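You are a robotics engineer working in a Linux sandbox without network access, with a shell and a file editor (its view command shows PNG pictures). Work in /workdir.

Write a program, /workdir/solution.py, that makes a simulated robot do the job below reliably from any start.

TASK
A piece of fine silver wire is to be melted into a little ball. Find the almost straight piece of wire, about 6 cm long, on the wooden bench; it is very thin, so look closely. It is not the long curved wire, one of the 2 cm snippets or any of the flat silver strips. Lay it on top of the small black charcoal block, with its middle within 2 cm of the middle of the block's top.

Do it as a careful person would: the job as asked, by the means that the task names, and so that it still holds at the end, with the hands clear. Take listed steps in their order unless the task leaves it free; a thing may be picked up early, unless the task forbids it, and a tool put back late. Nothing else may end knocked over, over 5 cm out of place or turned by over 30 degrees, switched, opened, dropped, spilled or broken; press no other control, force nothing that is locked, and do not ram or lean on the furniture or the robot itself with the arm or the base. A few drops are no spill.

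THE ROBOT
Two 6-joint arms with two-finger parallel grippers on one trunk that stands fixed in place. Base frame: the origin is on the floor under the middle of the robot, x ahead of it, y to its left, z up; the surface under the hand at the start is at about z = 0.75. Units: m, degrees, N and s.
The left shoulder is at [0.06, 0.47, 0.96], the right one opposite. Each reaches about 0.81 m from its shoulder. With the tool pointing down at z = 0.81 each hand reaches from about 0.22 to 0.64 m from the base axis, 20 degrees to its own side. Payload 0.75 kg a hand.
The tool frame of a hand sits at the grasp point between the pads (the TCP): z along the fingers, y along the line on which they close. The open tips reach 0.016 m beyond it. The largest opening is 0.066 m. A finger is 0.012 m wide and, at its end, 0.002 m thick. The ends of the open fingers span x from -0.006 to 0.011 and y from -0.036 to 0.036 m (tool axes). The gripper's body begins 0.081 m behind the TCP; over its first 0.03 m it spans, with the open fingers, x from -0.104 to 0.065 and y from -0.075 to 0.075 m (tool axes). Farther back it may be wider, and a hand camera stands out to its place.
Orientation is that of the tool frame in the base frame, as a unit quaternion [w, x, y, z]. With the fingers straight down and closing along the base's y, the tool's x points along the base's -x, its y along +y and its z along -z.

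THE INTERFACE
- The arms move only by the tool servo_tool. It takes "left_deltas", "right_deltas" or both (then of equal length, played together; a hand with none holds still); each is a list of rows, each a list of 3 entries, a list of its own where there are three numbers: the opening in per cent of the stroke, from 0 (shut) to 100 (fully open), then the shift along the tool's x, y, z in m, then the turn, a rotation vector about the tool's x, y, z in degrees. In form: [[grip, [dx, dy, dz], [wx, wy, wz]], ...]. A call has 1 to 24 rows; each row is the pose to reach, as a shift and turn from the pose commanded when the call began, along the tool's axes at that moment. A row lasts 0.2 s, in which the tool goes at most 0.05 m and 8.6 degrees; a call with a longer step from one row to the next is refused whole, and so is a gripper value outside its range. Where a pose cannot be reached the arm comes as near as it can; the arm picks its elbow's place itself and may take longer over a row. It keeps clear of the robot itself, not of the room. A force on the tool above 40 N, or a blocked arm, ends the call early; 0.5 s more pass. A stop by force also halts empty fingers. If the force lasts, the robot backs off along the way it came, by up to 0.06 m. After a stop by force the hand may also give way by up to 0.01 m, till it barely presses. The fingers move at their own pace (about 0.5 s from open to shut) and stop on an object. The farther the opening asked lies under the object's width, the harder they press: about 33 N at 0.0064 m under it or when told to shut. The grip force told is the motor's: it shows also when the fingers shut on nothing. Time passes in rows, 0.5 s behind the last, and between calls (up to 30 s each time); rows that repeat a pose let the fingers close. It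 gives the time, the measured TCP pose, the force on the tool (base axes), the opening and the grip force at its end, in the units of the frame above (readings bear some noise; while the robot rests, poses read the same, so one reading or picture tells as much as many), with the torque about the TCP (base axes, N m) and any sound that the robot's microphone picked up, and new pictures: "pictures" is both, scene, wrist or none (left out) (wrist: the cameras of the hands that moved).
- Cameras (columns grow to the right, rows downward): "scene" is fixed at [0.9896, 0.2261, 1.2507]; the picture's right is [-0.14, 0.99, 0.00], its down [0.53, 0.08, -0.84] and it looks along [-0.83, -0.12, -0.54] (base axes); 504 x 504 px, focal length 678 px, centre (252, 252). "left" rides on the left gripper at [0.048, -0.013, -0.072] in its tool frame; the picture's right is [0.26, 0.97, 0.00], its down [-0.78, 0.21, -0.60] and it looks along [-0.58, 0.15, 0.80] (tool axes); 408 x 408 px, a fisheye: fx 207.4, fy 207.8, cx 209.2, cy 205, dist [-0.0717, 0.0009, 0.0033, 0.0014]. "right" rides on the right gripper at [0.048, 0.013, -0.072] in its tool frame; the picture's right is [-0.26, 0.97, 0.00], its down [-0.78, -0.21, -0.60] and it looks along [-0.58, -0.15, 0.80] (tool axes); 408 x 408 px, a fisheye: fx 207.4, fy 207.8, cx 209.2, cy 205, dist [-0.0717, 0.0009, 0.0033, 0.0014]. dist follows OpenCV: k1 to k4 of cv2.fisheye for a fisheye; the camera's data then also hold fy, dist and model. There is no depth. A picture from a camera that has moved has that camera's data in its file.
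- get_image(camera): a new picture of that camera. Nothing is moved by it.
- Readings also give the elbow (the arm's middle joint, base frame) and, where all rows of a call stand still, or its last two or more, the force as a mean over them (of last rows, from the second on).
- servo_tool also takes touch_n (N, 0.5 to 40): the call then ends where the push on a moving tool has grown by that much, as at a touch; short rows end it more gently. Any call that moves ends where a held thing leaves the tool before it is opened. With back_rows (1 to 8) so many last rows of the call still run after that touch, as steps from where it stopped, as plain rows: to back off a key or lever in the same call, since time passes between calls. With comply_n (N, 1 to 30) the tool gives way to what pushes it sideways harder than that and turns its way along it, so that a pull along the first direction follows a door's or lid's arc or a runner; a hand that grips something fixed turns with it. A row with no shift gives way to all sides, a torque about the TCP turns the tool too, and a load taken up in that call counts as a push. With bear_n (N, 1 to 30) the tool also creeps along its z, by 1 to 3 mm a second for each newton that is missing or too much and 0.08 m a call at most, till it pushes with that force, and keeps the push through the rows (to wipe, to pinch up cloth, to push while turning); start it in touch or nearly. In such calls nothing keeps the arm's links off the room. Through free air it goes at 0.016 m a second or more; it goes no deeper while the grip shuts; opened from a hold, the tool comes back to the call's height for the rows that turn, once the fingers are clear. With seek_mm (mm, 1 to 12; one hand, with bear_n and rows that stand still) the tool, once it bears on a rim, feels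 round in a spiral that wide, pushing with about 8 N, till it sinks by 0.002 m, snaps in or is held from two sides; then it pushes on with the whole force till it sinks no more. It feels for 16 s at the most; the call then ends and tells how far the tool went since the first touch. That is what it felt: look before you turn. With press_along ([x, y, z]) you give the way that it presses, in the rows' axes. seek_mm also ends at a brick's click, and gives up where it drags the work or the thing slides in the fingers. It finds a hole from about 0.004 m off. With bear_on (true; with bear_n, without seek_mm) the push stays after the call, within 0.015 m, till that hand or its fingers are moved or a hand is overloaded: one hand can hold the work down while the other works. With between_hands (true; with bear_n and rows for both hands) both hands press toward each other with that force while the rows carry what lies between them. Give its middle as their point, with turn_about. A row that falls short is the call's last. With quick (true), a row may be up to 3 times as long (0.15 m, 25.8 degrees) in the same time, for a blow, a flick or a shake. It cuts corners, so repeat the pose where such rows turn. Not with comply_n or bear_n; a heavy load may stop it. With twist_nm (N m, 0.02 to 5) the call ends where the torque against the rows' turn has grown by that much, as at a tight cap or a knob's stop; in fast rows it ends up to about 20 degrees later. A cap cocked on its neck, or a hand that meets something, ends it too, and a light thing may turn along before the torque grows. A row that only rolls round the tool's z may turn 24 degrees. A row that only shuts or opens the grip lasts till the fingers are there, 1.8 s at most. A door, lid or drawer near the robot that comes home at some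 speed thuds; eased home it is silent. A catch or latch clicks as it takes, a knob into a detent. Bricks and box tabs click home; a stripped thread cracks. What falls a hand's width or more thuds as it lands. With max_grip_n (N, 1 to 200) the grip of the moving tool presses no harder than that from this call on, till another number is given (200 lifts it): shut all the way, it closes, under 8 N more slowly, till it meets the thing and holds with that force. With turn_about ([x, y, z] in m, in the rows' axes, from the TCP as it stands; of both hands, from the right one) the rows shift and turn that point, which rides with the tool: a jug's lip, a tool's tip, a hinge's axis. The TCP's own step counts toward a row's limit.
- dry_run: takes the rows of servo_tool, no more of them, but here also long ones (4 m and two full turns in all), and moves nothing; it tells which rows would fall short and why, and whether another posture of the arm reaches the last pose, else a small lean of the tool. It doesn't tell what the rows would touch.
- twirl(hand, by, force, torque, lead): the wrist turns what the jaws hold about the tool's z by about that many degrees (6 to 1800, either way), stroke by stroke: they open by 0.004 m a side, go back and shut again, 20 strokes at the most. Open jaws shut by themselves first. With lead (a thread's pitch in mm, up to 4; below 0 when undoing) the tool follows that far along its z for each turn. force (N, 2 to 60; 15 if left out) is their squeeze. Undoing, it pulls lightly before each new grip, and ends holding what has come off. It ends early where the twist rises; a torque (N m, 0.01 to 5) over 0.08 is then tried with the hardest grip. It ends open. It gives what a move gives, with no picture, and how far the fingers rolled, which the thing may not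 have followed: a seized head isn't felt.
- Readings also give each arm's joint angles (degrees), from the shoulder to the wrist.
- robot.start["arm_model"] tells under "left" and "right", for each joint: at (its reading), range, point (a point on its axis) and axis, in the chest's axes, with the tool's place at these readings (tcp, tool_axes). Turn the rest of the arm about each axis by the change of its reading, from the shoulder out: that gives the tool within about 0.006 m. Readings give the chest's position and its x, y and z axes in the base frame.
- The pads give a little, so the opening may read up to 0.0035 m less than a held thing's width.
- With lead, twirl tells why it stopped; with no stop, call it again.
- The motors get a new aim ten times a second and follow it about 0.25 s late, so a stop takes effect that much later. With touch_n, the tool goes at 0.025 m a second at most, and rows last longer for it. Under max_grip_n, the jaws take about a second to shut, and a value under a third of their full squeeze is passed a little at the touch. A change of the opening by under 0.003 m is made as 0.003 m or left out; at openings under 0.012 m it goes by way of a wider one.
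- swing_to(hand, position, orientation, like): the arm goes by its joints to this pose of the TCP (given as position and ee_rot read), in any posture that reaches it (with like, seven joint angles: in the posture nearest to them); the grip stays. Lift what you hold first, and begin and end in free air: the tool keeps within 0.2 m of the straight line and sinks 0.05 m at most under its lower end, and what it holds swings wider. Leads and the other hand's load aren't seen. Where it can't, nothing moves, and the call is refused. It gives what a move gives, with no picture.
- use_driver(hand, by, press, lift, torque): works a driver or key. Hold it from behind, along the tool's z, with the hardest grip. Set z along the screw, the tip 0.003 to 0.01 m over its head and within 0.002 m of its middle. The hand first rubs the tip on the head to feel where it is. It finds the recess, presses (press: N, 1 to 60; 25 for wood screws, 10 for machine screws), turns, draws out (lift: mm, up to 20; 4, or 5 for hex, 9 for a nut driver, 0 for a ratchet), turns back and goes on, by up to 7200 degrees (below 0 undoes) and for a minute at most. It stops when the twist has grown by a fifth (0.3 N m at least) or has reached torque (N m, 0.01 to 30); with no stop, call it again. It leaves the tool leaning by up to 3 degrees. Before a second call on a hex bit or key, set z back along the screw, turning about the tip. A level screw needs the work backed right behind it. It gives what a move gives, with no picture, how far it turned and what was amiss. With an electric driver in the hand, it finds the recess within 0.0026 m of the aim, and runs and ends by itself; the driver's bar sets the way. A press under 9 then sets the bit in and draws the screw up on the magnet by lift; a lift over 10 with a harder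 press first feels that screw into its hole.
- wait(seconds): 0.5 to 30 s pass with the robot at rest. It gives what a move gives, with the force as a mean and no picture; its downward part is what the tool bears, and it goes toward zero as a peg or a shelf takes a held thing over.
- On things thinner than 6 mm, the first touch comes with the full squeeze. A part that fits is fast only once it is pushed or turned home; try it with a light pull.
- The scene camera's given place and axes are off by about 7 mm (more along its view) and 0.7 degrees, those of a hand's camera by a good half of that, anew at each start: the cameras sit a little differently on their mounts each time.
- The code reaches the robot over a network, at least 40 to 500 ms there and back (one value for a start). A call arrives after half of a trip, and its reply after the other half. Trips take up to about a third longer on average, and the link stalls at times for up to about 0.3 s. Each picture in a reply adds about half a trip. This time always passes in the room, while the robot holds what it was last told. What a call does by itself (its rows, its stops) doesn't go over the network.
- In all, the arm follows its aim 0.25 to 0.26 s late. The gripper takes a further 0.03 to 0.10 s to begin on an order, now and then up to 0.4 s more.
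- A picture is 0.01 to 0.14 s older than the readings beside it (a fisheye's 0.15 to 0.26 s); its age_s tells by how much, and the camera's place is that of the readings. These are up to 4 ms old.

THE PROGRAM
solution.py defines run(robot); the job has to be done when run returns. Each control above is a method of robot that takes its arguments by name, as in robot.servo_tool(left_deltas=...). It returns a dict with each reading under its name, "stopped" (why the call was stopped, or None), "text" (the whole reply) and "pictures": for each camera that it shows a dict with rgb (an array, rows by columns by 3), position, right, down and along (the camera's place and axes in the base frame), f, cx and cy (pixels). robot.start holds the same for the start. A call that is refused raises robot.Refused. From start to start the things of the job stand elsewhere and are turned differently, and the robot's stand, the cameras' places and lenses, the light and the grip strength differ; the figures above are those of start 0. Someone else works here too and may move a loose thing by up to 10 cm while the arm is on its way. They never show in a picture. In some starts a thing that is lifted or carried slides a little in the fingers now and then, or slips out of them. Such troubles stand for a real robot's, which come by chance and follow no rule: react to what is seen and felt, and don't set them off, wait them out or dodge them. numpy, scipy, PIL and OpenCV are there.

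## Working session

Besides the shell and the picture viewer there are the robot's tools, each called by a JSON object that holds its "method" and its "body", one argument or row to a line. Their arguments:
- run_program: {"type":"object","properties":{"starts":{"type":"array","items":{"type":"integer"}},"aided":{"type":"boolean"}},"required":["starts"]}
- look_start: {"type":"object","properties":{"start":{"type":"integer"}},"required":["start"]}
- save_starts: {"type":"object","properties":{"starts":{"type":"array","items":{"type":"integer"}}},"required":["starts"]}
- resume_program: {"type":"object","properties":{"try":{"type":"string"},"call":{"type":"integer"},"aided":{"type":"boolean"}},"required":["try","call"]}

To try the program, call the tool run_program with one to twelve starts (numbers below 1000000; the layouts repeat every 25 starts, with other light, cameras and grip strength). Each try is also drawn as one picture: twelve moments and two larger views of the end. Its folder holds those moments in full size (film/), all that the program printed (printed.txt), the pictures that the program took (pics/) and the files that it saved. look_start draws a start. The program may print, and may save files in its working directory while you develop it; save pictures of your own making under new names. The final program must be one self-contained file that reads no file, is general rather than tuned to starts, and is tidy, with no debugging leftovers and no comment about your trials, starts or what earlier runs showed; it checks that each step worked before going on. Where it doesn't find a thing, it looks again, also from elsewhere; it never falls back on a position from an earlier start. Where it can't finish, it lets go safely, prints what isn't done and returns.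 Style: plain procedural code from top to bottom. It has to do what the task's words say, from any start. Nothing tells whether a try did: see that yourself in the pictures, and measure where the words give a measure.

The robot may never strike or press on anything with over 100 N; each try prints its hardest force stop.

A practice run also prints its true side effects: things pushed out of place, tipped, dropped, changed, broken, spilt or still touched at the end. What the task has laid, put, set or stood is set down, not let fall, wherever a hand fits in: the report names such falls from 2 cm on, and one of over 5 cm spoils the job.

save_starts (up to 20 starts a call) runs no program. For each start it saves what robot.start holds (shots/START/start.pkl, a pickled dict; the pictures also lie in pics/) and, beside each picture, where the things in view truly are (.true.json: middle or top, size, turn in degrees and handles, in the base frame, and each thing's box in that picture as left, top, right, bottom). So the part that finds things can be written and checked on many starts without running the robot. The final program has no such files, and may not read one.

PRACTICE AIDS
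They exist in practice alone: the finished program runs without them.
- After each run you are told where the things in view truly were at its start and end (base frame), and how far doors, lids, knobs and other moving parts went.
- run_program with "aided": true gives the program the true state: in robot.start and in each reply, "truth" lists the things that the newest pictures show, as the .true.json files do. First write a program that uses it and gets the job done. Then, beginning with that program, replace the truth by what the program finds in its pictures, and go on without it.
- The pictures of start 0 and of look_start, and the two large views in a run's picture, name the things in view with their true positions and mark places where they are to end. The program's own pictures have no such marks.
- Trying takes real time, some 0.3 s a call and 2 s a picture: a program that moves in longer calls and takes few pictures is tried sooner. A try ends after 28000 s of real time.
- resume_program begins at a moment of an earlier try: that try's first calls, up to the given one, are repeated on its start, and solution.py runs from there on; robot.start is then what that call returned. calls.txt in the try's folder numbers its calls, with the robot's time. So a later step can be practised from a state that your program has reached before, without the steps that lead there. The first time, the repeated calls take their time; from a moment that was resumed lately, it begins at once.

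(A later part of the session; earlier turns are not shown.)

```bash
cd /workdir; cat src/arm.py src/plan.py
```

```text
# ---------------------------------------------------------------- the left arm

JOINTS = [0, 1, 3, 4, 5, 6]
DEAD_BAND = np.array([0.3, 2.4, 0.7, 0.5, 0.7, 0.5])
SAG = np.array([0, -0.9, 0, 0, -0.2, 0])
SHOULDER = np.eye(6)[1]
PRESS = 6
arm = {}


def read_pose(reply, hand='left'):
    w, x, y, z = reply[hand + '_ee_rot']
    return np.array(reply[hand + '_position'], float), Rotation.from_quat([x, y, z, w]).as_matrix()


def tool_axes(heading, lean=0.0, roll=0.0):
    """Fingers down, closing across the heading; a lean points them toward the heading, a roll to its left."""
    return Rotation.from_euler('ZYX', [heading, -lean, roll], degrees=True).as_matrix() @ np.diag([-1.0, 1.0, -1.0])


def forward(angles):
    """Tool position, tool axes and Jacobian (per degree) at these joint angles."""
    model = arm['model']
    axes, origin, links = np.eye(3), np.zeros(3), []
    for joint, angle in zip(JOINTS, angles):
        axis = np.array(model['axis'][joint]) / np.linalg.norm(model['axis'][joint])
        point = np.array(model['point'][joint])
        links.append((axes @ axis, axes @ point + origin))
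        bend = turn(axis * np.radians(angle - model['at'][joint]))
        origin = origin + axes @ (point - bend @ point)
        axes = axes @ bend
    tcp = axes @ np.array(model['tcp']) + origin
    jacobian = np.radians([np.r_[np.cross(axis, tcp - point), axis] for axis, point in links]).T
    return tcp + arm['chest'], axes @ Rotation.from_matrix(np.array(model['tool_axes']).T).as_matrix(), jacobian


def inverse(position, axes, angles):
    angles = np.array(angles, float)
    for _ in range(25):
        at, turned, jacobian = forward(angles)
        step = np.linalg.solve(jacobian, np.r_[position - at, rotation(axes @ turned.T)])
        angles += step * min(1, 20 / (np.abs(step).max() + 1e-9))
        if np.abs(step).max() < 1e-4:
            break
    return angles


def joints():
    return inverse(*read_pose(arm['reply']), np.array(arm['reply']['left_joint angles'])[JOINTS])


def command_joints():
    return inverse(*arm['command'], joints())


def tip_pose():
    """Where the middle of the fingertips truly is, and the tool's true axes."""
    position, axes = read_pose(arm['reply'])
    return position + axes @ arm['tip'] + arm['shift'], arm['twist'] @ axes


def shoulder_place():
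    return arm['chest'] + arm['model']['point'][1]


def wrist_place(tip, axes):
    """Where the wrist has to be for this pose of the fingertips, from the shoulder."""
    return tip - arm['shift'] - arm['twist'].T @ axes @ (arm['tip'] + [0, 0, 0.2]) - shoulder_place()


def joints_for(tip, axes):
    wrist, axes = wrist_place(tip, axes), arm['twist'].T @ axes
    wrist *= min(1, 0.602 / np.linalg.norm(wrist))
    guess = [-bearing(wrist), 30, 95, 0, 55, wrap(bearing(-axes[:, 0]) - bearing(wrist))]
    return inverse(shoulder_place() + wrist + 0.2 * axes[:, 2], axes, guess)


def play(robot, poses, **options):
    """Sends (grip, position, axes) rows, and keeps track of the pose that is commanded."""
    (position, axes), (grip, at, turned) = arm['command'], poses[0]
    spin = rotation(turned @ axes.T)
    shares = np.linspace(0, 1, int(max(np.linalg.norm(at - position) / 0.045, np.linalg.norm(spin) / 0.14)) + 2)[1:-1]
    poses = [(grip, position + share * (at - position), turn(share * spin) @ axes) for share in shares] + poses
    for first in range(0, len(poses), 24):
        position, axes = arm['command']
        part = poses[first:first + 24]
        rows = [[grip, list(axes.T @ (at - position)), list(np.degrees(rotation(axes.T @ turned)))]
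                for grip, at, turned in part]
        arm['reply'] = robot.servo_tool(left_deltas=rows, **options)
        arm['command'], arm['grip'] = part[-1][1:], part[-1][0]
        if arm['reply']['stopped']:
            arm['command'] = read_pose(arm['reply'])
            arm['holding'] &= 'left the tool' not in arm['reply']['stopped']
            return False
        short = re.search(r'out of reach.*?row (\d+)', arm['reply']['text'])
        if short and 'bear_n' in options:
            arm['command'] = part[int(short[1]) - 1][1:]
            return False
    return True


def move_joints(robot, angles, grip, step=0.03, hold=1, ahead=0, **options):
    """Moves the command to these joint angles; a first row takes it ahead by the joints' play."""
    limits = np.array(arm['model']['range'])[JOINTS].T + [[0.7], [-0.7]]
    start, angles = np.clip([command_joints() + ahead, angles], *limits)
    (position, axes, _), (at, turned, _) = forward(start), forward(angles)
    count = int(np.ceil(max(np.linalg.norm(at - position) / step, np.linalg.norm(rotation(turned @ axes.T)) / 0.11, 1)))
    shares = np.minimum(np.arange(int(np.abs(ahead).max() < 0.5), count + hold + 1) / count, 1)
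    return play(robot, [(grip,) + forward(start + (angles - start) * share)[:2] for share in shares], **options)


def steer(robot, goal, grip, **options):
    """One move to these joint angles, with each joint's sag and friction allowed for."""
    before = joints()
    way = np.sign(goal - before)
    moving = np.abs(goal - before) > [0.06, 0.12, 0.12, 0.18, 0.18, 0.36]
    command = command_joints()
    angles = np.where(moving, goal + arm['sag'] + way * DEAD_BAND / 2, command)
    ahead = moving * np.clip(angles - command - (goal - before), -DEAD_BAND, DEAD_BAND)
    free = move_joints(robot, angles, grip, ahead=ahead, **options)
    if free:
        arm['sag'] = np.clip(arm['sag'] + moving * np.clip(0.75 * (goal - joints()), -1.5, 1.5), -5, 5)
    return free


def go(robot, tip, axes, grip, **options):
    return steer(robot, joints_for(tip, axes), grip, **options)


def settle(robot, goal, grip, within=0.0012, **options):
    """Repeats the move till the fingertips are there, but not against something that holds them up."""
    (position, axes, _), sag, heights = forward(goal), arm['sag'].copy(), []
    for _ in range(6):
        free = steer(robot, goal, grip, **options)
        at, turned = read_pose(arm['reply'])
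        miss = np.abs((at - position) * [1, 1, 0.6]).max()
        heights.append(at[2] - position[2])
        if not free or (len(heights) > 2 and min(heights[-3:]) > 0.002 and np.ptp(heights[-3:]) < 0.001):
            arm['sag'] = sag
            return False
        if miss < within and np.abs(rotation(turned @ axes.T)).max() < 8 * within:
            break
    return miss < 3 * within


def pressing(force):
    return dict(bear_n=force, press_along=list(arm['command'][1].T @ [0, 0, -1.0]))


def touch_down(robot, tip, axes, grip):
    """Lands the fingertips there: the last millimetres by the shoulder alone, which keeps them from drifting."""
    goal = joints_for(tip, axes)
    if not settle(robot, goal - 0.7 * SHOULDER, grip, step=0.008):
        return False
    angles = command_joints()
    angles[1] = goal[1] + arm['sag'][1] + DEAD_BAND[1] / 2 + 0.8
    if not move_joints(robot, angles, grip, step=0.005):
        return False
    return play(robot, [(grip,) + arm['command']] * 4, **pressing(PRESS)) and tip_pose()[0][2] < BENCH_Z + 0.005


def drag_lead(way):
    """How far the command must run ahead of fingertips that slide this way: shift and turn."""
    outward = unit(bearing(tip_pose()[0] - shoulder_place()))
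    sideways = np.cross([0, 0, 1], outward)
    inward = (1 - np.clip(way @ outward / 0.3, -1, 1)) / 2
    return np.r_[-0.008 * inward * outward + 0.009 * (way @ sideways) * sideways,
                 np.radians(1.3 * inward * sideways + 0.55 * (way @ sideways) * outward)]


def slide_command(robot, change, count, **options):
    position, axes = arm['command']
    tip = position + axes @ arm['tip']
    poses = []
    for share in np.r_[np.arange(1, count + 1) / count, 1]:
        turned = turn(change[3:] * share) @ axes
        poses.append((arm['grip'], tip + change[:3] * share - turned @ arm['tip'], turned))
    return play(robot, poses, **options)


def drag(robot, path):
    """Slides the pressing fingertips through the (tip, axes) poses of the path."""
    lead, last = np.zeros(6), tip_pose()
    for tip, axes in path:
        at, turned = tip_pose()
        ahead = np.r_[(tip - last[0]) * [1, 1, 0], rotation(axes @ last[1].T)]
        behind = np.r_[(last[0] - at) * [1, 1, 0], rotation(last[1] @ turned.T)]
        way = ahead[:3] + behind[:3]
        wanted = drag_lead(way / max(np.linalg.norm(way), 0.003))
        change = ahead + 0.6 * behind + wanted - lead
        change[3:] = arm['twist'].T @ change[3:]
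        count = int(np.ceil(max(np.linalg.norm(change[:3]) / 0.003, np.linalg.norm(change[3:]) / 0.04, 1)))
        if not slide_command(robot, change, count, **pressing(PRESS)):
            return False
        lead, last = wanted, (tip, axes)
    return True


def slack():
    """How the command differs from the measured pose: shift of the fingertips over the bench, and turn."""
    (position, axes), (at, turned) = arm['command'], read_pose(arm['reply'])
    return np.r_[(position + axes @ arm['tip'] - at - turned @ arm['tip']) * [1, 1, 0], rotation(axes @ turned.T)]


def lift_off(robot, rest):
    """Takes the pull off the fingertips, then raises them by the shoulder alone, so that nothing is dragged."""
    slide_command(robot, rest - slack(), 2, **pressing(3))
    arm['command'] = np.r_[arm['command'][0][:2], read_pose(arm['reply'])[0][2]], arm['command'][1]
    free = move_joints(robot, command_joints() - 4 * SHOULDER, arm['grip'], step=0.008)
    angles, arm['sag'][1] = command_joints(), SAG[1]
    lag = joints()[1] + SAG[1] - DEAD_BAND[1] / 2 - angles[1]
    arm['command'] = arm['command'][0] + [0, 0, lag * forward(angles)[2][2, 1]], arm['command'][1]
    return free


# ---------------------------------------------------------------- where the hand and the wire may go

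SPAN = 0.017
BODY = np.array([[x, side * y, -height] for side in (1, -1) for height in (0.096, 0.14) for x, y in
                 ((-0.115, 0.026), (-0.115, 0), (-0.07, 0.026), (-0.045, 0.045), (-0.035, 0.075), (0, 0.075), (0, 0),
                  (0.035, 0.075), (0.068, 0.035), (0.068, 0))] + [[0.06, -0.013, -0.08]])
FINGERS = np.array([[x * height, y * (0.017 + height * 0.55), -height] for x in (-0.4, 0.4) for y in (-1, 0, 1)
                    for height in (0, 0.03, 0.06)])
PLACES = MAP[20:460:3, 100:580:3]
HEADINGS = np.arange(-90, 90, 7.5)
bench = {}


def clearance(tip, axes):
    """How far the hand stays from the torch, wherever its nozzle points, and above the other tall things."""
    points = tip + np.r_[BODY, FINGERS] @ axes.T
    room = 0.05
    if 'tall' in bench:
        away = read_map(bench['tall'], points[None])[0] - np.repeat([0.02, 0], [len(BODY), len(FINGERS)])
        room = min(room, np.maximum(away, points[:, 2] - BENCH_Z - 0.075).min())
        near = np.abs(in_block(bench['block'], points)) < BLOCK[:2] / 2 + 0.006
        room = np.where(near.all(1), points[:, 2] - BENCH_Z - BLOCK[2] + 0.002, room).min()
    if bench.get('torch') is not None:
        out, height = np.linalg.norm((points - bench['torch'])[:, :2], axis=1), points[:, 2] - BENCH_Z
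        for beyond in (np.c_[out - 0.028, height - 0.155], np.c_[out - 0.068, np.abs(height - 0.125) - 0.012]):
            room = min(room, (np.linalg.norm(np.maximum(beyond, 0), axis=1) + np.minimum(beyond.max(1), 0)).min())
    return room


def strain(tip, axes):
    """How awkward a pose is: stretched out, close to something, or with the wrist rolled near its stop."""
    wrist = wrist_place(tip, axes)
    reach, roll = np.linalg.norm(wrist), abs(wrap(bearing(-axes[:, 0]) - bearing(wrist)))
    farthest = min(0.597, 0.59 + wrist[2] / 4)  # with the wrist low, the shoulder meets its stop sooner
    return (np.interp(reach, [0.565, 0.578, 0.7], [0, 0.5, 13]) + 300 * max(reach - farthest, 0)
            + np.interp(clearance(tip, axes), [-0.05, 0.003, 0.02], [18, 1.7, 0]) + np.interp(roll, [140, 168, 180], [0, 2.8, 16]))


def depth(points):
    """How far in from the bench's near edge."""
    return (points - bench['edge']['at']) @ unit(bench['edge']['heading'])


def stretch(points):
    """How far the wrist is from the shoulder when the hand stands upright there."""
    return np.linalg.norm(points - shoulder_place() - arm['shift'] + 0.215 * arm['twist'][2], axis=-1)


def must_lean(points, heading):
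    """Where the hand cannot stand nearly upright on a wire with this heading, for want of reach or for the torch."""
    far = stretch(points) - np.abs((points - shoulder_place()) @ unit(heading + 90)) * 0.028 > 0.587
    return far if bench['torch'] is None else far | (np.linalg.norm(points - bench['torch'], axis=-1) < 0.15)


def in_block(block, points):
    """How far from the block's middle, along it and across it."""
    return (points - block['at']) @ np.array([unit(block['heading']), unit(block['heading'] + 90)]).T


def beside_block(block, margin):
    return (np.abs(in_block(block, MAP)) < BLOCK[:2] / 2 + margin).all(2)


def beside_wire(wire, margin):
    cells = np.ones(MAP.shape[:2], np.uint8)
    line = (arc(wire, np.linspace(-WIRE_LENGTH / 2, WIRE_LENGTH / 2, 9)) - MAP[0, 0])[:, 1::-1] * 1000
    cv2.polylines(cells, [line.round().astype(np.int32)], False, 0)
    return ndimage.distance_transform_edt(cells) < margin * 1000


def without_wire(things, wire):
    """The map of things, less the wire and the specks that its glints leave beside it."""
    things = things * ~beside_wire(wire, 0.003)
    groups, count = ndimage.label(things > 0, np.ones((3, 3)))
    weight = np.where(beside_wire(wire, 0.015), 1, 40)
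    return things * (ndimage.sum_labels(weight, groups, np.arange(count + 1)) >= 40)[groups]


def attachment(wire):
    """How much a line seems part of something else: it goes on at both ends, or runs into a handle."""
    things = (bench['things'] > 0.7).astype(np.uint8)
    beyond = arc(wire, np.outer([1, -1], np.arange(0.033, 0.046, 0.001)))
    thin, wide = (read_map(image, beyond).mean(1) for image in (cv2.dilate(things, disc(1)), cv2.morphologyEx(things, cv2.MORPH_OPEN, disc(3))))
    return 0.6 * max(thin.min() - 0.5, 0) + 0.2 * wide.max()


def nearness(cells):
    gap = ndimage.distance_transform_edt(~cells) if cells.any() else np.full(cells.shape, 99.0)
    return 12 * cells + 4 * np.exp(-gap / 1.3) + 0.04 * np.exp(-gap / 6)


def plan_routes():
    """For each place and heading of the wire, the next one on the safest way to the edge, where it lies square.

    The wire follows the fingertips best lengthwise, so turns and sideways moves cost more.
    """
    things, thick = bench['things'], cv2.dilate(bench['thick'].astype(np.uint8), disc(5)) > 0
    for_wire = np.maximum(nearness(things > 0.7), 0.05 * nearness(things > 0.2))
    for_fingers = np.maximum(2 * for_wire, nearness(thick))
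    offsets = np.dstack(np.mgrid[-32:33, -32:33]) / 1000
    inside, leaning, cost = depth(PLACES), np.array([must_lean(PLACES, heading) for heading in HEADINGS]), []
    for heading in HEADINGS:
        along, across = np.abs(offsets @ unit(heading)[:2]), np.abs(offsets @ unit(heading + 90)[:2])
        wire, fingers = (along < WIRE_LENGTH / 2) & (across < 0.0015), (np.abs(along - SPAN - 0.001) < 0.0015) & (across < 0.006)
        risk = cv2.filter2D(for_wire, -1, wire / 3) + cv2.filter2D(for_fingers, -1, fingers / 3)
        cost.append(1 + 3 * np.maximum(read_map(risk, PLACES), 0))
    cost = np.array(cost) + np.interp(stretch(PLACES), [0.56, 0.587, 0.602, 0.68, 0.72], [0, 1.5, 12, 16, 200]) + 3 * leaning
    if bench['torch'] is not None:
        cost += np.interp(np.linalg.norm(PLACES - bench['torch'], axis=2), [0.15, 0.195], [4, 0])
    cost += np.interp(inside, [0.015, 0.027], [300, 0])
    nodes = np.arange(cost.size).reshape(cost.shape)
    links = [(nodes, np.roll(nodes, 1, 0), 12 * (cost + np.roll(cost, 1, 0)) + 1e5 * (leaning | np.roll(leaning, 1, 0)))]
    rows, columns = inside.shape
    for i, j in ((1, 0), (0, 1), (1, 1), (1, -1), (2, 1), (2, -1), (1, 2), (1, -2)):
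        here = np.s_[..., :rows - i, max(-j, 0):columns - max(j, 0)]
        there = np.s_[..., i:, max(j, 0):columns - max(-j, 0)]
        sideways = np.interp(np.abs(wrap(bearing((i, j)) - HEADINGS, 180)), [0, 14, 90], [0, 0.2, 6])[:, None, None]
        toll = (cost[here] + cost[there]) * (1 + sideways) + 100 * sideways * (leaning[here] | leaning[there])
        links.append((nodes[here], nodes[there], 3 * np.hypot(i, j) * toll))
    starts, ends, lengths = [np.concatenate([link[k].ravel() for link in links]) for k in range(3)]
    square = np.abs(HEADINGS - bench['edge']['heading'])[:, None, None] < 4
    goals = square & (np.abs(inside - 0.03) < 0.0016) & (np.abs(stretch(PLACES) - 0.46) < 0.1) & (cost < 4)
    if not goals.any():
        raise Stuck("there is no free place at the bench's edge")
    graph = sparse.csr_matrix((lengths, (starts, ends)), shape=(cost.size, cost.size))
    bench['next'] = dijkstra(graph, directed=False, indices=nodes[goals], return_predecessors=True, min_only=True)[1]
    bench.update(cost=cost, leaning=leaning)


def node_at(step):
    """The node of the plan that is nearest to this x, y and heading."""
    cell = np.round(np.r_[(step[2] + 90) / 7.5, (step[:2] - PLACES[0, 0, :2]) / 0.003]).astype(int)
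    return np.ravel_multi_index(cell, bench['cost'].shape, mode=('wrap', 'clip', 'clip'))


def route_from(start):
    """The planned way of the wire as rows of x, y, heading, cost and whether the hand must lean."""
    route, node, heading = [], node_at(start), start[2]
    while node >= 0:
        k, i, j = np.unravel_index(node, bench['cost'].shape)
        heading += wrap(HEADINGS[k] - heading, 180)
        route.append([*PLACES[i, j, :2], heading, bench['cost'][k, i, j], bench['leaning'][k, i, j]])
        node = bench['next'][node]
    route = np.array(route + route[-1:] * 2)
    return np.c_[ndimage.uniform_filter1d(route[:, :4], 5, axis=0, mode='nearest'), route[:, 4]]
```

```bash
cd /workdir; cat src/job.py | head -c 29000
```

```text
# ---------------------------------------------------------------- moving about and looking

OPEN, SPREAD, AJAR, SHUT = 100, 52, 18, 0
HOVER = 0.033
NOWHERE = np.zeros(MAP.shape[:2], np.float32)
SURVEY = [(0.42, 0.05, 0.94, -45, 10), (0.58, 0.13, 0.94, -30, 15), (0.47, 0.24, 0.94, -30, -5),
          (0.52, 0.18, 0.86, -10, -5), (0.47, 0.07, 0.86, -40, 0), (0.37, 0.0, 0.86, -45, -10),
          (0.36, 0.1, 0.86, -110, 0), (0.37, 0.19, 0.86, 0, -10)]


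def crossing(tip, axes, height):
    """Poses on a level, straight way from above the fingertips to above the goal."""
    here, first, last = tip_pose()[0], joints(), joints_for(tip, axes)
    count = int(np.ceil(max(np.linalg.norm((tip - here)[:2]) / 0.06, np.abs(last - first)[3:].max() / 45, 1)))
    return [(level(here + share * (tip - here), height), arm['twist'] @ forward(first + share * (last - first))[1])
            for share in np.linspace(0, 1, count + 1)]


def travel(robot, tip, axes, grip):
    """Up, across and down to the goal; higher where the way would pass too close to the block or the torch."""
    here, turned = tip_pose()
    room = min(0.012, clearance(here, turned), clearance(tip, axes)) - 0.002
    for height in (0, BENCH_Z + 0.05, 0.93):
        way = crossing(tip, axes, max(here[2], tip[2], height))
        if min(clearance(*pose) for pose in way) > room:
            break
    way = way[int(way[0][0][2] - here[2] < 0.012):len(way) - int(way[-1][0][2] - tip[2] < 0.012)]
    return all(go(robot, *pose, grip, hold=0) for pose in way) and go(robot, tip, axes, grip, hold=2)


def look(robot, reaches=(14, 5, 3)):
    """A picture from the hand. Where it can be fitted to the bench's grain, it also tells where the hand truly is."""
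    view = make_view(robot.get_image(camera='left')['pictures']['left'])
    position, axes = read_pose(arm['reply'])
    tip, at, aim = position + axes @ arm['tip'], view['at'], view['axes']
    view['clear'] = clear_of_fingers(view, tip, axes, arm['reply']['left_finger_gap'])
    view['at'], view['axes'] = tip + arm['shift'] + arm['twist'] @ (at - tip), arm['twist'] @ aim
    fitted = register(view, bench['grain'], reaches) or register(view, bench['grain'], (35, 12, 5, 3))
    if fitted:
        arm['twist'] = fitted['axes'] @ aim.T
        arm['shift'] = fitted['at'] + arm['twist'] @ (tip - at) - tip
    else: note('no registration')  # dev
    LOG[-1].update(view=dict(at=(fitted or view)['at'], axes=(fitted or view)['axes'], fitted=bool(fitted)), pose=(position, axes, arm['reply']['left_finger_gap'], arm['tip']))  # dev
    return dict(fitted or view, fitted=bool(fitted))


def overview(robot):
    """A new picture from the scene camera, with its corrected pose."""
    view = make_view(robot.get_image(camera='scene')['pictures']['scene'])
    return dict(view, at=bench['scene']['at'], axes=bench['scene']['axes'])


def block_has_moved(robot):
    """Whether the scene camera has a free view of the block's place, but sees something else there than before."""
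    view, points = overview(robot), top_of(bench['block'])
    free = sample(view, cv2.erode(view['plain'], disc(2)), points) > 0.99
    note('  block free %.2f same %.2f' % (free.mean(), np.corrcoef([mottling(some, points)[free] for some in (view, bench['scene'])])[0, 1] if free.sum() > 9 else 9))  # dev
    return free.mean() > 0.6 and np.corrcoef([mottling(some, points)[free] for some in (view, bench['scene'])])[0, 1] < 0.6


def get_ready(robot):
    """Clears the scene camera's view, maps the bench's grain with it and finds the fingertips in the hand's camera."""
    start = robot.start
    arm.update(model=start['arm_model']['left'], chest=np.array(start['chest position']), reply=start,
               command=read_pose(start), grip=OPEN, holding=False, sag=SAG.copy(), follow=0.6,
               tip=np.array([0.004, 0, 0.015]), shift=np.zeros(3), twist=np.eye(3))
    position, axes = read_pose(start, 'right')
    aside = axes.T @ (np.array([0.3, -0.38, 1.05]) - position)
    shares = np.linspace(0, 1, int(np.linalg.norm(aside) / 0.045) + 2)[1:]
    robot.servo_tool(right_deltas=[[OPEN, list(aside * share), [0, 0, 0]] for share in shares])
    go(robot, np.array([0.3, 0.45, 1.03]), tool_axes(0), OPEN)
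    bench['scene'] = make_view(robot.get_image(camera='scene')['pictures']['scene'])
    bench['grain'] = wood_grain(bench['scene'])
    for x, y, z, heading, lean in SURVEY[:3]:
        go(robot, np.array([x, y, z]), tool_axes(heading, lean), OPEN, hold=3)
        view = make_view(robot.get_image(camera='left')['pictures']['left'])
        position, axes = read_pose(arm['reply'])
        tip, miss = find_fingertips(dict(view, at=axes.T @ (view['at'] - position), axes=axes.T @ view['axes']))
        note('tips', np.round(tip * 1000, 1), round(miss, 1))  # dev
        if miss < 2.5:
            arm['tip'] = tip
            return
    raise Stuck("the fingertips were not found in the hand's camera")


def survey(robot, offset):
    """Looks over the bench from above, and finds its edge, the torch, the block and all that shines."""
    views = []
    for x, y, z, heading, lean in SURVEY:
        pose = np.array([x, y, z]) + offset, tool_axes(heading + 500 * offset[1], lean)
        if z < 0.9 and views and 'torch' not in bench:
            bench['torch'] = find_torch(views + [bench['scene']])
        if (z > 0.9 or 'torch' in bench) and clearance(*pose) > 0.015 and travel(robot, *pose, OPEN):
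            views += [view for view in [look(robot, (25, 10, 4))] if view['fitted']]
    if len(views) < 3:
        raise Stuck("the hand's camera does not recognise the bench")
    if 'edge' in bench:
        bench['scene'] = overview(robot)
    else:
        bench['scene'], *views = true_up(bench['scene'], views)
    grains = [wood_grain(view) for view in views + [bench['scene']]]
    seen = sum(grain[1] for grain in grains)
    bench['grain'] = sum(grain[0] for grain in grains) / np.maximum(seen, 1), np.minimum(seen, 1)
    bench.update(edge=find_edge(views), torch=find_torch(views), block=find_block(views), shiny=find_shiny(views))
    on_bench, block = depth(MAP) > 0.006, bench['block']
    block['top'] = sum(mottling(view, top_of(block)) / pixel_size(view, block['at']) ** 2
                       for view in views + [bench['scene']] if shown(view, top_of(block)).all())
    bulky = find_bulky(views) & on_bench & ~beside_block(block, 0.02)
    bench['tall'] = ndimage.distance_transform_edt(solid(bulky, 7) == 0).astype(np.float32) / 1000
    bench['thick'] = (solid(bulky, 7) > 0) | beside_block(block, 0.002)
    bench['things'] = np.maximum(find_small(bench['shiny']) * on_bench * ~beside_block(block, 0.01), bulky | bench['thick'])
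    note('survey', len(views), 'block', mm(block['at']), block['heading'], round(block['score'], 2), 'torch', mm(bench['torch']), 'edge', mm(bench['edge']['at'][0]))  # dev


def lines_in(views, others, bare):
    """The thin lines that these views show, leaving out those that belong to other things."""
    def lines(points, hidden=0.3):
        line, seen = np.array([thin_lines(view, points, bare) for view in views], np.float32).swapaxes(0, 1)
        line = np.sqrt((seen * line ** 2).sum(0) / np.maximum(seen.sum(0), 1))
        return np.where(seen.any(0) & (read_map(others, points) < 0.5), line, np.float32(hidden))

    return lines


def measure_wire(lines, guess, reach, swing):
    """The wire near its guessed place and heading."""
    wires = find_wires(lines, guess['at'], reach, guess['heading'] + np.arange(-swing, swing + 1, 2.5), 0.0005)
    wire = max(wires, key=lambda wire: wire['score'] - 3 * np.linalg.norm(wire['at'] - guess['at']))
    return fit_ends(lines, find_wires(lines, wire['at'], 0.003, wire['heading'] + np.arange(-1.5, 2, 1), 0.0005)[0])


def look_at_wire(robot, wire, hold, others, reach=0.02, swing=25, sure=0.55):
    """Hovers over the wire with the hand turned for this hold, and measures it; from more places if it shows dimly."""
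    tip = hold['tip'] + 0.008 * unit(bearing(-hold['axes'][:, 0]))
    tip = level(tip + max(0.004 - depth(tip), 0) * unit(bench['edge']['heading']), BENCH_Z + HOVER)
    aside = [tip + way * 0.022 * unit(wire['heading']) for way in (1, -1)]
    aside = min(aside, key=lambda place: strain(place, hold['axes']) + (depth(place) < 0.004))
    views, found = [], dict(wire, score=0)
    for place, enough in ((tip, sure), (aside, sure), (tip + 0.006 * UP, sure - 0.15)):
        if found['score'] < enough and travel(robot, place, hold['axes'], hold['grip'] if hold['steps'] else OPEN):
            views.append(look(robot))
            if np.linalg.norm(tip_pose()[0] - place) > 0.009 and go(robot, place, hold['axes'], arm['grip'], hold=2):
                views[-1] = look(robot)
            wires = [measure_wire(lines_in(some, others, depth(MAP) < 0.004), wire, reach, swing)
                     for some in (views, views[-1:])[:len(views)]]
            found = max(wires + [found], key=lambda wire: wire['score'])
            note('  look' + '2' * (len(views) - 1), mm(found['at'][:2]), round(found['heading']), found['side'], 'score %.2f' % found['score'], 'miss', mm([(found['at'] - wire['at']) @ unit(wire['heading']), (found['at'] - wire['at']) @ unit(wire['heading'] + 90)]), round(found['heading'] - wire['heading']), 'truth', wire_truth())  # dev
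    return found


def search_wire(robot):
    """Surveys the bench and looks closely at the likeliest lines, from other places too till one is the wire."""
    for offset in ([0, 0, 0], [-0.03, -0.05, 0], [0.01, 0.05, 0]):
        survey(robot, np.array(offset))
        guesses = find_wires(lambda points: np.where(depth(points) < 0.004, 0.35, shiny_lines(bench['shiny'], points)),
                             level([0.44, 0.09]), 0.25, np.arange(-90, 90, 2.5), 0.001)
        guesses = [guess for guess in guesses if depth(guess['at']) > 0
                   and read_map(bench['thick'], arc(guess, [np.linspace(-0.025, 0.025, 11)])).mean() < 0.15]
        guesses = sorted((dict(guess, score=guess['score'] - attachment(guess)) for guess in guesses), key=lambda guess: -guess['score'])
        note('guesses', *['%.2f%s' % (g['score'], mm(g['at'][:2])) for g in guesses[:4]])  # dev
        best = dict(score=1.05)
        for guess in guesses[:4]:
            things = without_wire(bench['things'], guess)
            hold = pressing_hold(guess, [np.r_[guess['at'][:2], guess['heading']]], must_lean(guess['at'], guess['heading']))
            hold = min(hold, raking_hold(guess, 5), key=lambda hold: hold['strain'])
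            if guess['score'] + 0.75 < best['score'] or hold['strain'] > 13:
                continue
            wire = look_at_wire(robot, guess, hold, things, 0.01, 5, 0.75)
            if wire['score'] > 0.35 and wire['score'] + guess['score'] > best['score']:
                best = dict(score=wire['score'] + guess['score'], wire=wire, things=without_wire(things, wire))
        if 'wire' in best:
            touched = (best['things'] > 0.7) & beside_wire(best['wire'], 0.004)
            bench.update(things=best['things'], touched=cv2.dilate(touched.astype(np.uint8), disc(4)))
            return best['wire']
    raise Stuck('the short wire was not found on the bench')


# ---------------------------------------------------------------- sliding the wire to the edge

def carried(wire, step, tip, axes):
    """The pose of fingertips that have slid the wire to this step (x, y, heading)."""
    spin = turn(np.radians(step[2] - wire['heading']) * UP)
    return level(step) + spin @ (tip - wire['at']), spin @ axes


def pressing_hold(wire, steps, leaning, along=None):
    """The easiest pose that presses on the wire for these steps: with spread fingers, or with shut ones on one spot.

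    Across the wire the hand can lean only a little, or the fingers' corners would stand on the bench.
    """
    if leaning and along is None:
        along = SPAN * np.sign(unit(wire['heading']) @ (shoulder_place() - wire['at']))
    tip, holds = arc(wire, [-SPAN, SPAN] if along is None else [along]).mean(0), []
    for heading in (wire['heading'] + 90, wire['heading'] - 90):
        outward = [np.sign(unit(heading + side) @ (tip - shoulder_place())) for side in (0, 90)]
        for lean in (0, 1.5, 3, 4.5):
            for roll in range(0, 41, 8) if leaning else (0,):
                axes = tool_axes(heading, lean * outward[0], roll * outward[1])
                cost = max(strain(*pose) for pose in [(tip, axes)] + [carried(wire, step, tip, axes) for step in steps])
                cost += (1 + leaning) * (lean / 2.5) ** 2 + roll / 30 + 0.15 * np.linalg.norm(rotation(axes @ tip_pose()[1].T))
                place = tip + 0.001 * UP + lean * outward[0] * 0.0003 * unit(heading)
                holds.append(dict(tip=place, axes=axes, grip=SPREAD if along is None else SHUT, steps=steps, strain=cost))
    return min(holds, key=lambda hold: hold['strain'])


def drawing_hold(wire, length):
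    """Draws the wire lengthwise by the end that leads."""
    start, along = np.r_[wire['at'][:2], wire['heading']], 0.02 * np.sign(length)
    shift = length * unit(wire['heading'])
    leaning = any(must_lean(arc(wire, along) + share * shift, wire['heading']) for share in (0, 1))
    return pressing_hold(wire, [start + shift / 2, start + shift], leaning, along)


def raking_hold(wire, toll):
    """For a wire that lies crosswise out of reach: the leaning fingers stand behind it and push it toward the shoulder."""
    away = wire['heading'] + 90 * np.sign(unit(wire['heading'] + 90) @ (wire['at'] - shoulder_place()))
    start, tip = np.r_[wire['at'][:2], wire['heading']], arc(wire, [-SPAN, SPAN]).mean(0) + 0.011 * unit(away) + 0.002 * UP
    shift = np.clip(stretch(wire['at']) - 0.583, 0.014, 0.025) * unit(away)
    holds = [dict(tip=tip, axes=axes, grip=SPREAD, steps=[start - shift / 2, start - shift], strain=strain(tip, axes) + lean / 6 + toll)
             for lean in range(6, 34, 3) for axes in (tool_axes(away, lean), tool_axes(away + 180, -lean))]
    return min(holds, key=lambda hold: hold['strain'])


def overhang(wire):
    """How far the wire's end stands out over the edge, and the wire's heading in over the bench."""
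    skew = wrap(wire['heading'] - bench['edge']['heading'], 180)
    return WIRE_LENGTH / 2 - depth(wire['at']) / max(np.cos(np.radians(skew)), 0.1), bench['edge']['heading'] + skew


def shuffled(start, end, legs):
    """Steps to the end that also go to and fro lengthwise, where there is most room: a wire that slides turns easily."""
    def steps(offsets):
        travelled = np.cumsum(np.abs(np.diff(np.r_[0, offsets])))
        way = start + (travelled / travelled[-1])[:, None] * (end - start)
        return [step + offset * unit(step[2]) for step, offset in zip(way, offsets)]

    def risk(way):
        return sum(bench['cost'].flat[node_at(step)] for first, last in zip([start] + way, way) for step in np.linspace(first, last, 4))

    return min((steps(np.r_[np.resize([far, far - 0.02 * np.sign(far)], legs), 0])
                for far in (0.01, -0.01, 0.014, -0.014, 0.018, -0.018)), key=risk)


def next_steps(start):
    """As much of the route as one stroke should do, and whether the hand must lean for it."""
    route = route_from(start)
    leaning = route[0, 4]
    if leaning:  # pressed on one spot, the wire follows only lengthwise
        across = unit(start[2] + 90)
        drift = (route[:, :3] - start) @ across
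        route[:, :2] -= (drift - np.clip(drift, -0.003, 0.003))[:, None] * across[:2]
        route[:, 2] = start[2]
    moves = route[:, :3] - start
    gone = np.cumsum(np.hypot(*np.diff(route[:, :2], axis=0, prepend=route[:1, :2]).T) * np.interp(route[:, 3], [3, 10], [1, 1.6]))
    aside = np.abs([move @ unit(start[2] + move[2] / 2 + 90) for move in moves]) + SPAN * np.radians(np.abs(moves[:, 2]))
    allowed = 0.0035 / np.clip(1 - arm['follow'], 0.35, 0.5)  # a wire that slips out from under a fingertip shoots away
    last = max(np.searchsorted(np.maximum.accumulate(np.maximum(gone / 0.045, aside / allowed)), 1) - 1, 2)
    switches = np.flatnonzero(route[:, 4] != leaning)
    if len(switches):
        last = min(last, switches[0] + 2)
        if leaning:  # a little farther than needed, since such strokes fall short
            route[last, :2] += 0.005 * unit(start[2])[:2] * np.sign(moves[last] @ unit(start[2]))
    length = np.hypot(*moves[last, :2])
    if not leaning and aside[last] > 0.002 + 0.2 * length:
        return shuffled(start, route[last, :3], 2 + (aside[last] > 0.005)), False
    count = int(length / 0.013) + 1
    return [route[round(last * (k + 1) / count), :3] for k in range(count)], leaning


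def next_hold(wire, idle=0):
    """What to do next with the wire, after so many strokes in vain: a hold and its steps, or none to pick it up."""
    out, inward = overhang(wire)
    skew, start = abs(inward - bench['edge']['heading']), np.r_[wire['at'][:2], wire['heading']]
    inner = np.sign(unit(wire['heading']) @ unit(inward))
    if skew < 22 and out > 0.014:
        tip = arc(wire, inner * (max(out - 0.015, 0.0015) - WIRE_LENGTH / 2))
        return dict(tip=tip, axes=tool_axes(inward + 180, 8), grip=AJAR, steps=[])
    along = np.linspace(-WIRE_LENGTH / 2, WIRE_LENGTH / 2, 30)
    touching = along[read_map(bench['touched'], arc(wire, [along]))[0] > 0.5]
    if len(touching):  # pressed onto another wire, it would flick that away: first draw it off by its free end
        way = -1 if touching.mean() > 0 else 1
        return drawing_hold(wire, way * min((way * touching).max() + WIRE_LENGTH / 2 + 0.008, 0.03))
    if skew < 18 and out > -0.012:
        shift = (out - 0.019) * unit(inward)
        return pressing_hold(wire, [start + shift / 2, start + shift], False, inner * 0.012)
    if depth(arc(wire, [-SPAN, SPAN])).min() < 0.006:
        shift = 0.024 * unit(bench['edge']['heading'])
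        return pressing_hold(wire, [start + shift / 2, start + shift], False, inner * 0.008)
    if idle in (4, 6):
        costs = {length: bench['cost'].flat[node_at(start + length * unit(wire['heading']))] for length in (0.014, -0.014)}
        return drawing_hold(wire, min(costs, key=costs.get))
    holds = [pressing_hold(wire, *next_steps(start))]
    if stretch(wire['at']) > 0.594:
        holds.append(raking_hold(wire, 5 - 2 * idle))
    return min(holds, key=lambda hold: hold['strain'])


def slide(robot, wire, hold):
    """One stroke: lands on the wire, slides it by the hold's steps and lifts off. Gives where the wire should be."""
    landed = touch_down(robot, hold['tip'], hold['axes'], hold['grip'])
    rest, (tip, axes) = slack(), tip_pose()
    note('stroke grip', hold['grip'], 'tool', round(bearing(-axes[:, 0])), 'lean', round(np.degrees(np.arccos(-axes[2, 2]))), 'r %.3f w %.3f q %.0f' % (stretch(tip), np.linalg.norm(wrist_place(tip, axes)), joints()[1]), 'land', landed, mm([(tip - hold['tip']) @ unit(wire['heading']), (tip - hold['tip']) @ unit(wire['heading'] + 90), tip[2] - BENCH_Z]), 'to', mm(hold['steps'][-1][:2]), round(hold['steps'][-1][2]), 'strain %.1f' % hold['strain'], 'sag', np.round(arm['sag'][1:3]).astype(int).tolist())  # dev
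    if landed and abs((tip - hold['tip']) @ unit(wire['heading'] + 90)) < 0.0045:
        drag(robot, [carried(wire, step, tip, hold['axes']) for step in hold['steps']])
        end, turned = tip_pose()
        spin = np.degrees(rotation(turned @ axes.T)[2]) * (hold['grip'] == SPREAD)
        wire = dict(wire, at=level(end + turn(np.radians(spin) * UP) @ (wire['at'] - tip)),
                    heading=wire['heading'] + arm['follow'] * spin, spin=spin)
    lift_off(robot, rest)
    return wire


def slide_to_edge(robot, wire):
    """Stroke by stroke, with a look before each, till the wire's end can be taken. None if the wire is lost."""
    plan_routes()
    pickle.dump({k: v for k, v in bench.items() if k in ('things', 'thick', 'edge', 'torch', 'block', 'shiny', 'tall', 'touched')}, open('bench%d.pkl' % len(LOG), 'wb'))  # dev
    before, idle = None, 0
    for stroke in range(70):
        if stroke == 3:
            bench['touched'] = NOWHERE
        if idle > 7 or block_has_moved(robot):
            return None
        hold = next_hold(wire, idle)
        found = look_at_wire(robot, wire, hold, bench['things'])
        if found['score'] < 0.3:
            found = look_at_wire(robot, wire, dict(hold, grip=OPEN), bench['things'], 0.05, 60)
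            if found['score'] < 0.45:
                return None
        if abs(wire.get('spin', 0)) > 10:
            arm['follow'] = np.clip(arm['follow'] + 0.4 * (found['heading'] - wire['heading']) / wire['spin'], 0.3, 1)
        if before:
            moved = np.linalg.norm(found['at'] - before['at']) + SPAN * np.radians(abs(found['heading'] - before['heading']))
            idle = idle + 1 if moved < 0.004 else 0
        before, wire, hold = None, found, next_hold(found, idle)
        tip, axes = tip_pose()
        change = np.abs(rotation(hold['axes'] @ axes.T))
        if (change < [0.16, 0.16, 0.45]).all() and np.linalg.norm((hold['tip'] - tip)[:2]) < 0.05:
            if not hold['steps']:
                return wire
            before, wire = wire, slide(robot, wire, hold)
    raise Stuck('the wire could not be slid to the edge')


# ---------------------------------------------------------------- picking it up and laying it down

def wire_in_hand(view, held):
    """Where the wire's middle is, in tool axes, by the arc that runs out from the fingers; None if there is none."""
    tip, axes = tip_pose()
    lines, fits = lines_in([view], NOWHERE, NOWHERE + 1), []
    root, heading = tip + axes @ held['root'], bearing(axes @ held['along'])
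    along, across = np.arange(-40, 132) * 0.0005, np.arange(-24, 25) * 0.0005
    curve = 4 * WIRE_BOW / WIRE_LENGTH ** 2 * along * (along - 0.05)
    for swing in range(-36, 37, 2):
        for bow in (-1, 0, 1):
            points = patch(root, heading + swing, along, across) + bow * curve[:, None] * unit(heading + swing + 90)
            line = lines(points[:, 60:], 0.45)
            strength = line[:, :70].mean(1)
            row = 17 + strength[17:32].argmax()
            end = 60 + np.cumsum(line[row - 2:row + 3].max(0) - 0.55).argmax()
            middle = points[row, end - round(WIRE_LENGTH / 0.001)]
            fits.append((strength[row] - np.median(strength), axes.T @ (middle - tip), axes.T @ unit(heading + swing)))
    score, middle, along = max(fits, key=lambda fit: fit[0])
    note('  in hand %.2f' % score, 'change', mm(middle - held['middle']), round(bearing(axes @ along) - heading), 'at', mm(tip + axes @ middle), wire_truth())  # dev
    if score < 0.35:
        return None
    return dict(held, middle=middle, along=along) if np.linalg.norm(middle - held['middle']) < 0.015 else held


def pinch(robot):
    """Shuts the fingers lightly, since a full squeeze can shoot out so thin a wire; anew if they stop short of it."""
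    for limit in (6, 6, 6, 6, 200):
        if arm['grip'] == SHUT:
            play(robot, [(AJAR,) + arm['command']] * 2)
        play(robot, [(SHUT,) + arm['command']] * 2, max_grip_n=limit)
        note('pinch', arm['reply']['left_finger_gap'], arm['reply']['left_finger_force'], wire_truth())  # dev
        if arm['reply']['left_finger_force'] > 1.2:
            return


def pick_up(robot, wire):
    """Takes the wire by the end that stands out, lifts it and brings it in over the bench. None if that fails."""
    hold, inward = next_hold(wire), unit(overhang(wire)[1])
    for place in (hold['tip'], hold['tip'] - 0.003 * inward):
        settle(robot, joints_for(place + 0.008 * UP, hold['axes']), AJAR, step=0.008)
        settle(robot, joints_for(place - 0.009 * UP, hold['axes']), AJAR, step=0.004)
        tip, axes = tip_pose()
        if tip[2] < BENCH_Z - 0.005:
            break
        note('did not get down', mm(tip - place))  # dev
    else:
        go(robot, tip + HOVER * UP, axes, AJAR, step=0.008)
        return None
    pinch(robot)
    tip, axes = tip_pose()
    arm.update(holding=True, home=(level(tip + 0.06 * inward, BENCH_Z + HOVER), axes))
    held = dict(root=axes.T @ (level(tip) - tip), middle=axes.T @ (wire['at'] - tip), along=axes.T @ inward)
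    note('gripped', mm(tip - hold['tip']), 'overhang', mm(overhang(wire)[0]))  # dev
    go(robot, level(tip, BENCH_Z + 0.008), axes, SHUT, step=0.005)
    go(robot, *arm['home'], SHUT, step=0.012, hold=2)
    if arm['holding']:
        held = wire_in_hand(look(robot), held) or wire_in_hand(nudge(robot), held)
    if arm['holding'] and not held:
        put_back(robot)
    return held if arm['holding'] else None


def nudge(robot):
    """Another look from a little aside, in other light."""
    tip, axes = tip_pose()
    go(robot, tip, turn(0.3 * UP * np.sign(-joints()[5])) @ axes, arm['grip'], hold=2)
    return look(robot)


def laying_pose(held, block):
    """The easiest pose that holds the wire level, its middle over the block's and the fingertips just above the top."""
    along, poses = held['along'], []
    down = UP - along[2] * along
    down /= np.linalg.norm(down)
    upright, now = np.array([along, np.cross(-down, along), -down]), tip_pose()[1]
    for heading in range(-180, 180, 15):
        for roll in range(-30, 31, 6):
            axes = turn(np.radians(heading) * UP) @ turn([np.radians(roll), 0, 0]) @ upright
            tip = level(block['at'] - axes @ held['middle'], BENCH_Z + BLOCK[2] + 0.003 + 0.006 * abs(axes[2, 1]))
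            askew = abs(np.sin(np.radians(heading - block['heading'])))
            change = np.linalg.norm(rotation(axes @ now.T))
            poses.append((strain(tip + 0.015 * UP, axes) + abs(roll) / 40 + 0.6 * askew + 0.1 * change, tip, axes))
    note('lay strain %.1f' % min(p[0] for p in poses))  # dev
    return min(poses, key=lambda pose: pose[0])[1:]


def carry(robot, tip, axes):
    """Brings the held wire there low over the bench, so that it cannot fall far."""
    way = crossing(tip, axes, BENCH_Z + HOVER + 0.002)
    return all(go(robot, *pose, SHUT, step=0.02, hold=2 * (pose is way[-1])) for pose in way[1:])


def let_go(robot, tip, axes):
    """Lowers the fingertips to that place, opens them a little and rises."""
    settle(robot, joints_for(tip, axes), SHUT, step=0.004)
    note('down', mm(tip_pose()[0] - tip), wire_truth())  # dev
    play(robot, [(7,) + arm['command']] * 4)
    arm['holding'] = False
    note('loose', arm['reply']['left_finger_gap'], wire_truth())  # dev
    go(robot, tip + 0.012 * UP, axes, 7, step=0.004, max_grip_n=200)
    go(robot, tip + 0.03 * UP, axes, AJAR, hold=2)


def put_back(robot):
    """Sets the wire down on the bench where it was lifted in from the edge."""
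    tip, axes = arm['home']
    carry(robot, tip, axes)
    let_go(robot, level(tip, BENCH_Z + 0.003), axes)


def lay_down(robot, held):
    """Carries the wire to the block and sets it down there; back on the bench if the block has been moved."""
    tip, axes = laying_pose(held, bench['block'])
    for place in (arm['home'][0] + 0.02 * unit(bench['edge']['heading']), tip):
        carry(robot, place, axes)
        if not arm['holding'] and np.linalg.norm((tip_pose()[0] - tip)[:2]) > 0.04:
            return None
    view = look(robot)
    held = wire_in_hand(view, held) or held
    block = recognise_block(view, bench['block']) or recognise_block(nudge(robot), bench['block'])
    note('tool', round(bearing(-axes[:, 0])), round(np.degrees(np.arccos(-axes[2, 2]))), 'block', mm(bench['block']['at']), block_truth())  # dev
    if not block:
        put_back(robot)
        return None
    bench['block'], tip = block, level(block['at'] - axes @ held['middle'], tip[2])
    carry(robot, tip, axes)
    let_go(robot, tip, axes)
    return dict(at=block['at'] + BLOCK[2] * UP, heading=bearing(axes @ held['along']))


def lies_on_block(robot, laid):
    """Looks at the block's top from up to three places, till the wire is seen near its middle."""
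    (tip, axes), views = tip_pose(), []
    for shift in (0.005, -0.02, 0.02):
        place = tip + shift * unit(laid['heading'] + 180) + abs(shift) * UP
        if strain(place, axes) < strain(tip, axes) + 3 and go(robot, place, axes, AJAR, hold=2):
            views.append(look(robot))
            wire = measure_wire(lines_in(views, NOWHERE, NOWHERE + 1), laid, 0.022, 35)
            note('laid %.2f' % wire['score'], mm(wire['at'] - laid['at']), wire_truth(), block_truth())  # dev
            block = recognise_block(views[-1], bench['block'])
            if block and wire['score'] > 0.3 and np.linalg.norm((wire['at'] - block['at'])[:2]) < 0.018:
                return True
    return False


def do_job(robot):
    get_ready(robot)
    wire = None
    for _ in range(6):
        wire = slide_to_edge(robot, wire or search_wire(robot))
        held = wire and pick_up(robot, wire)
        if held:
            wire, laid = None, lay_down(robot, held)
            if laid and lies_on_block(
```

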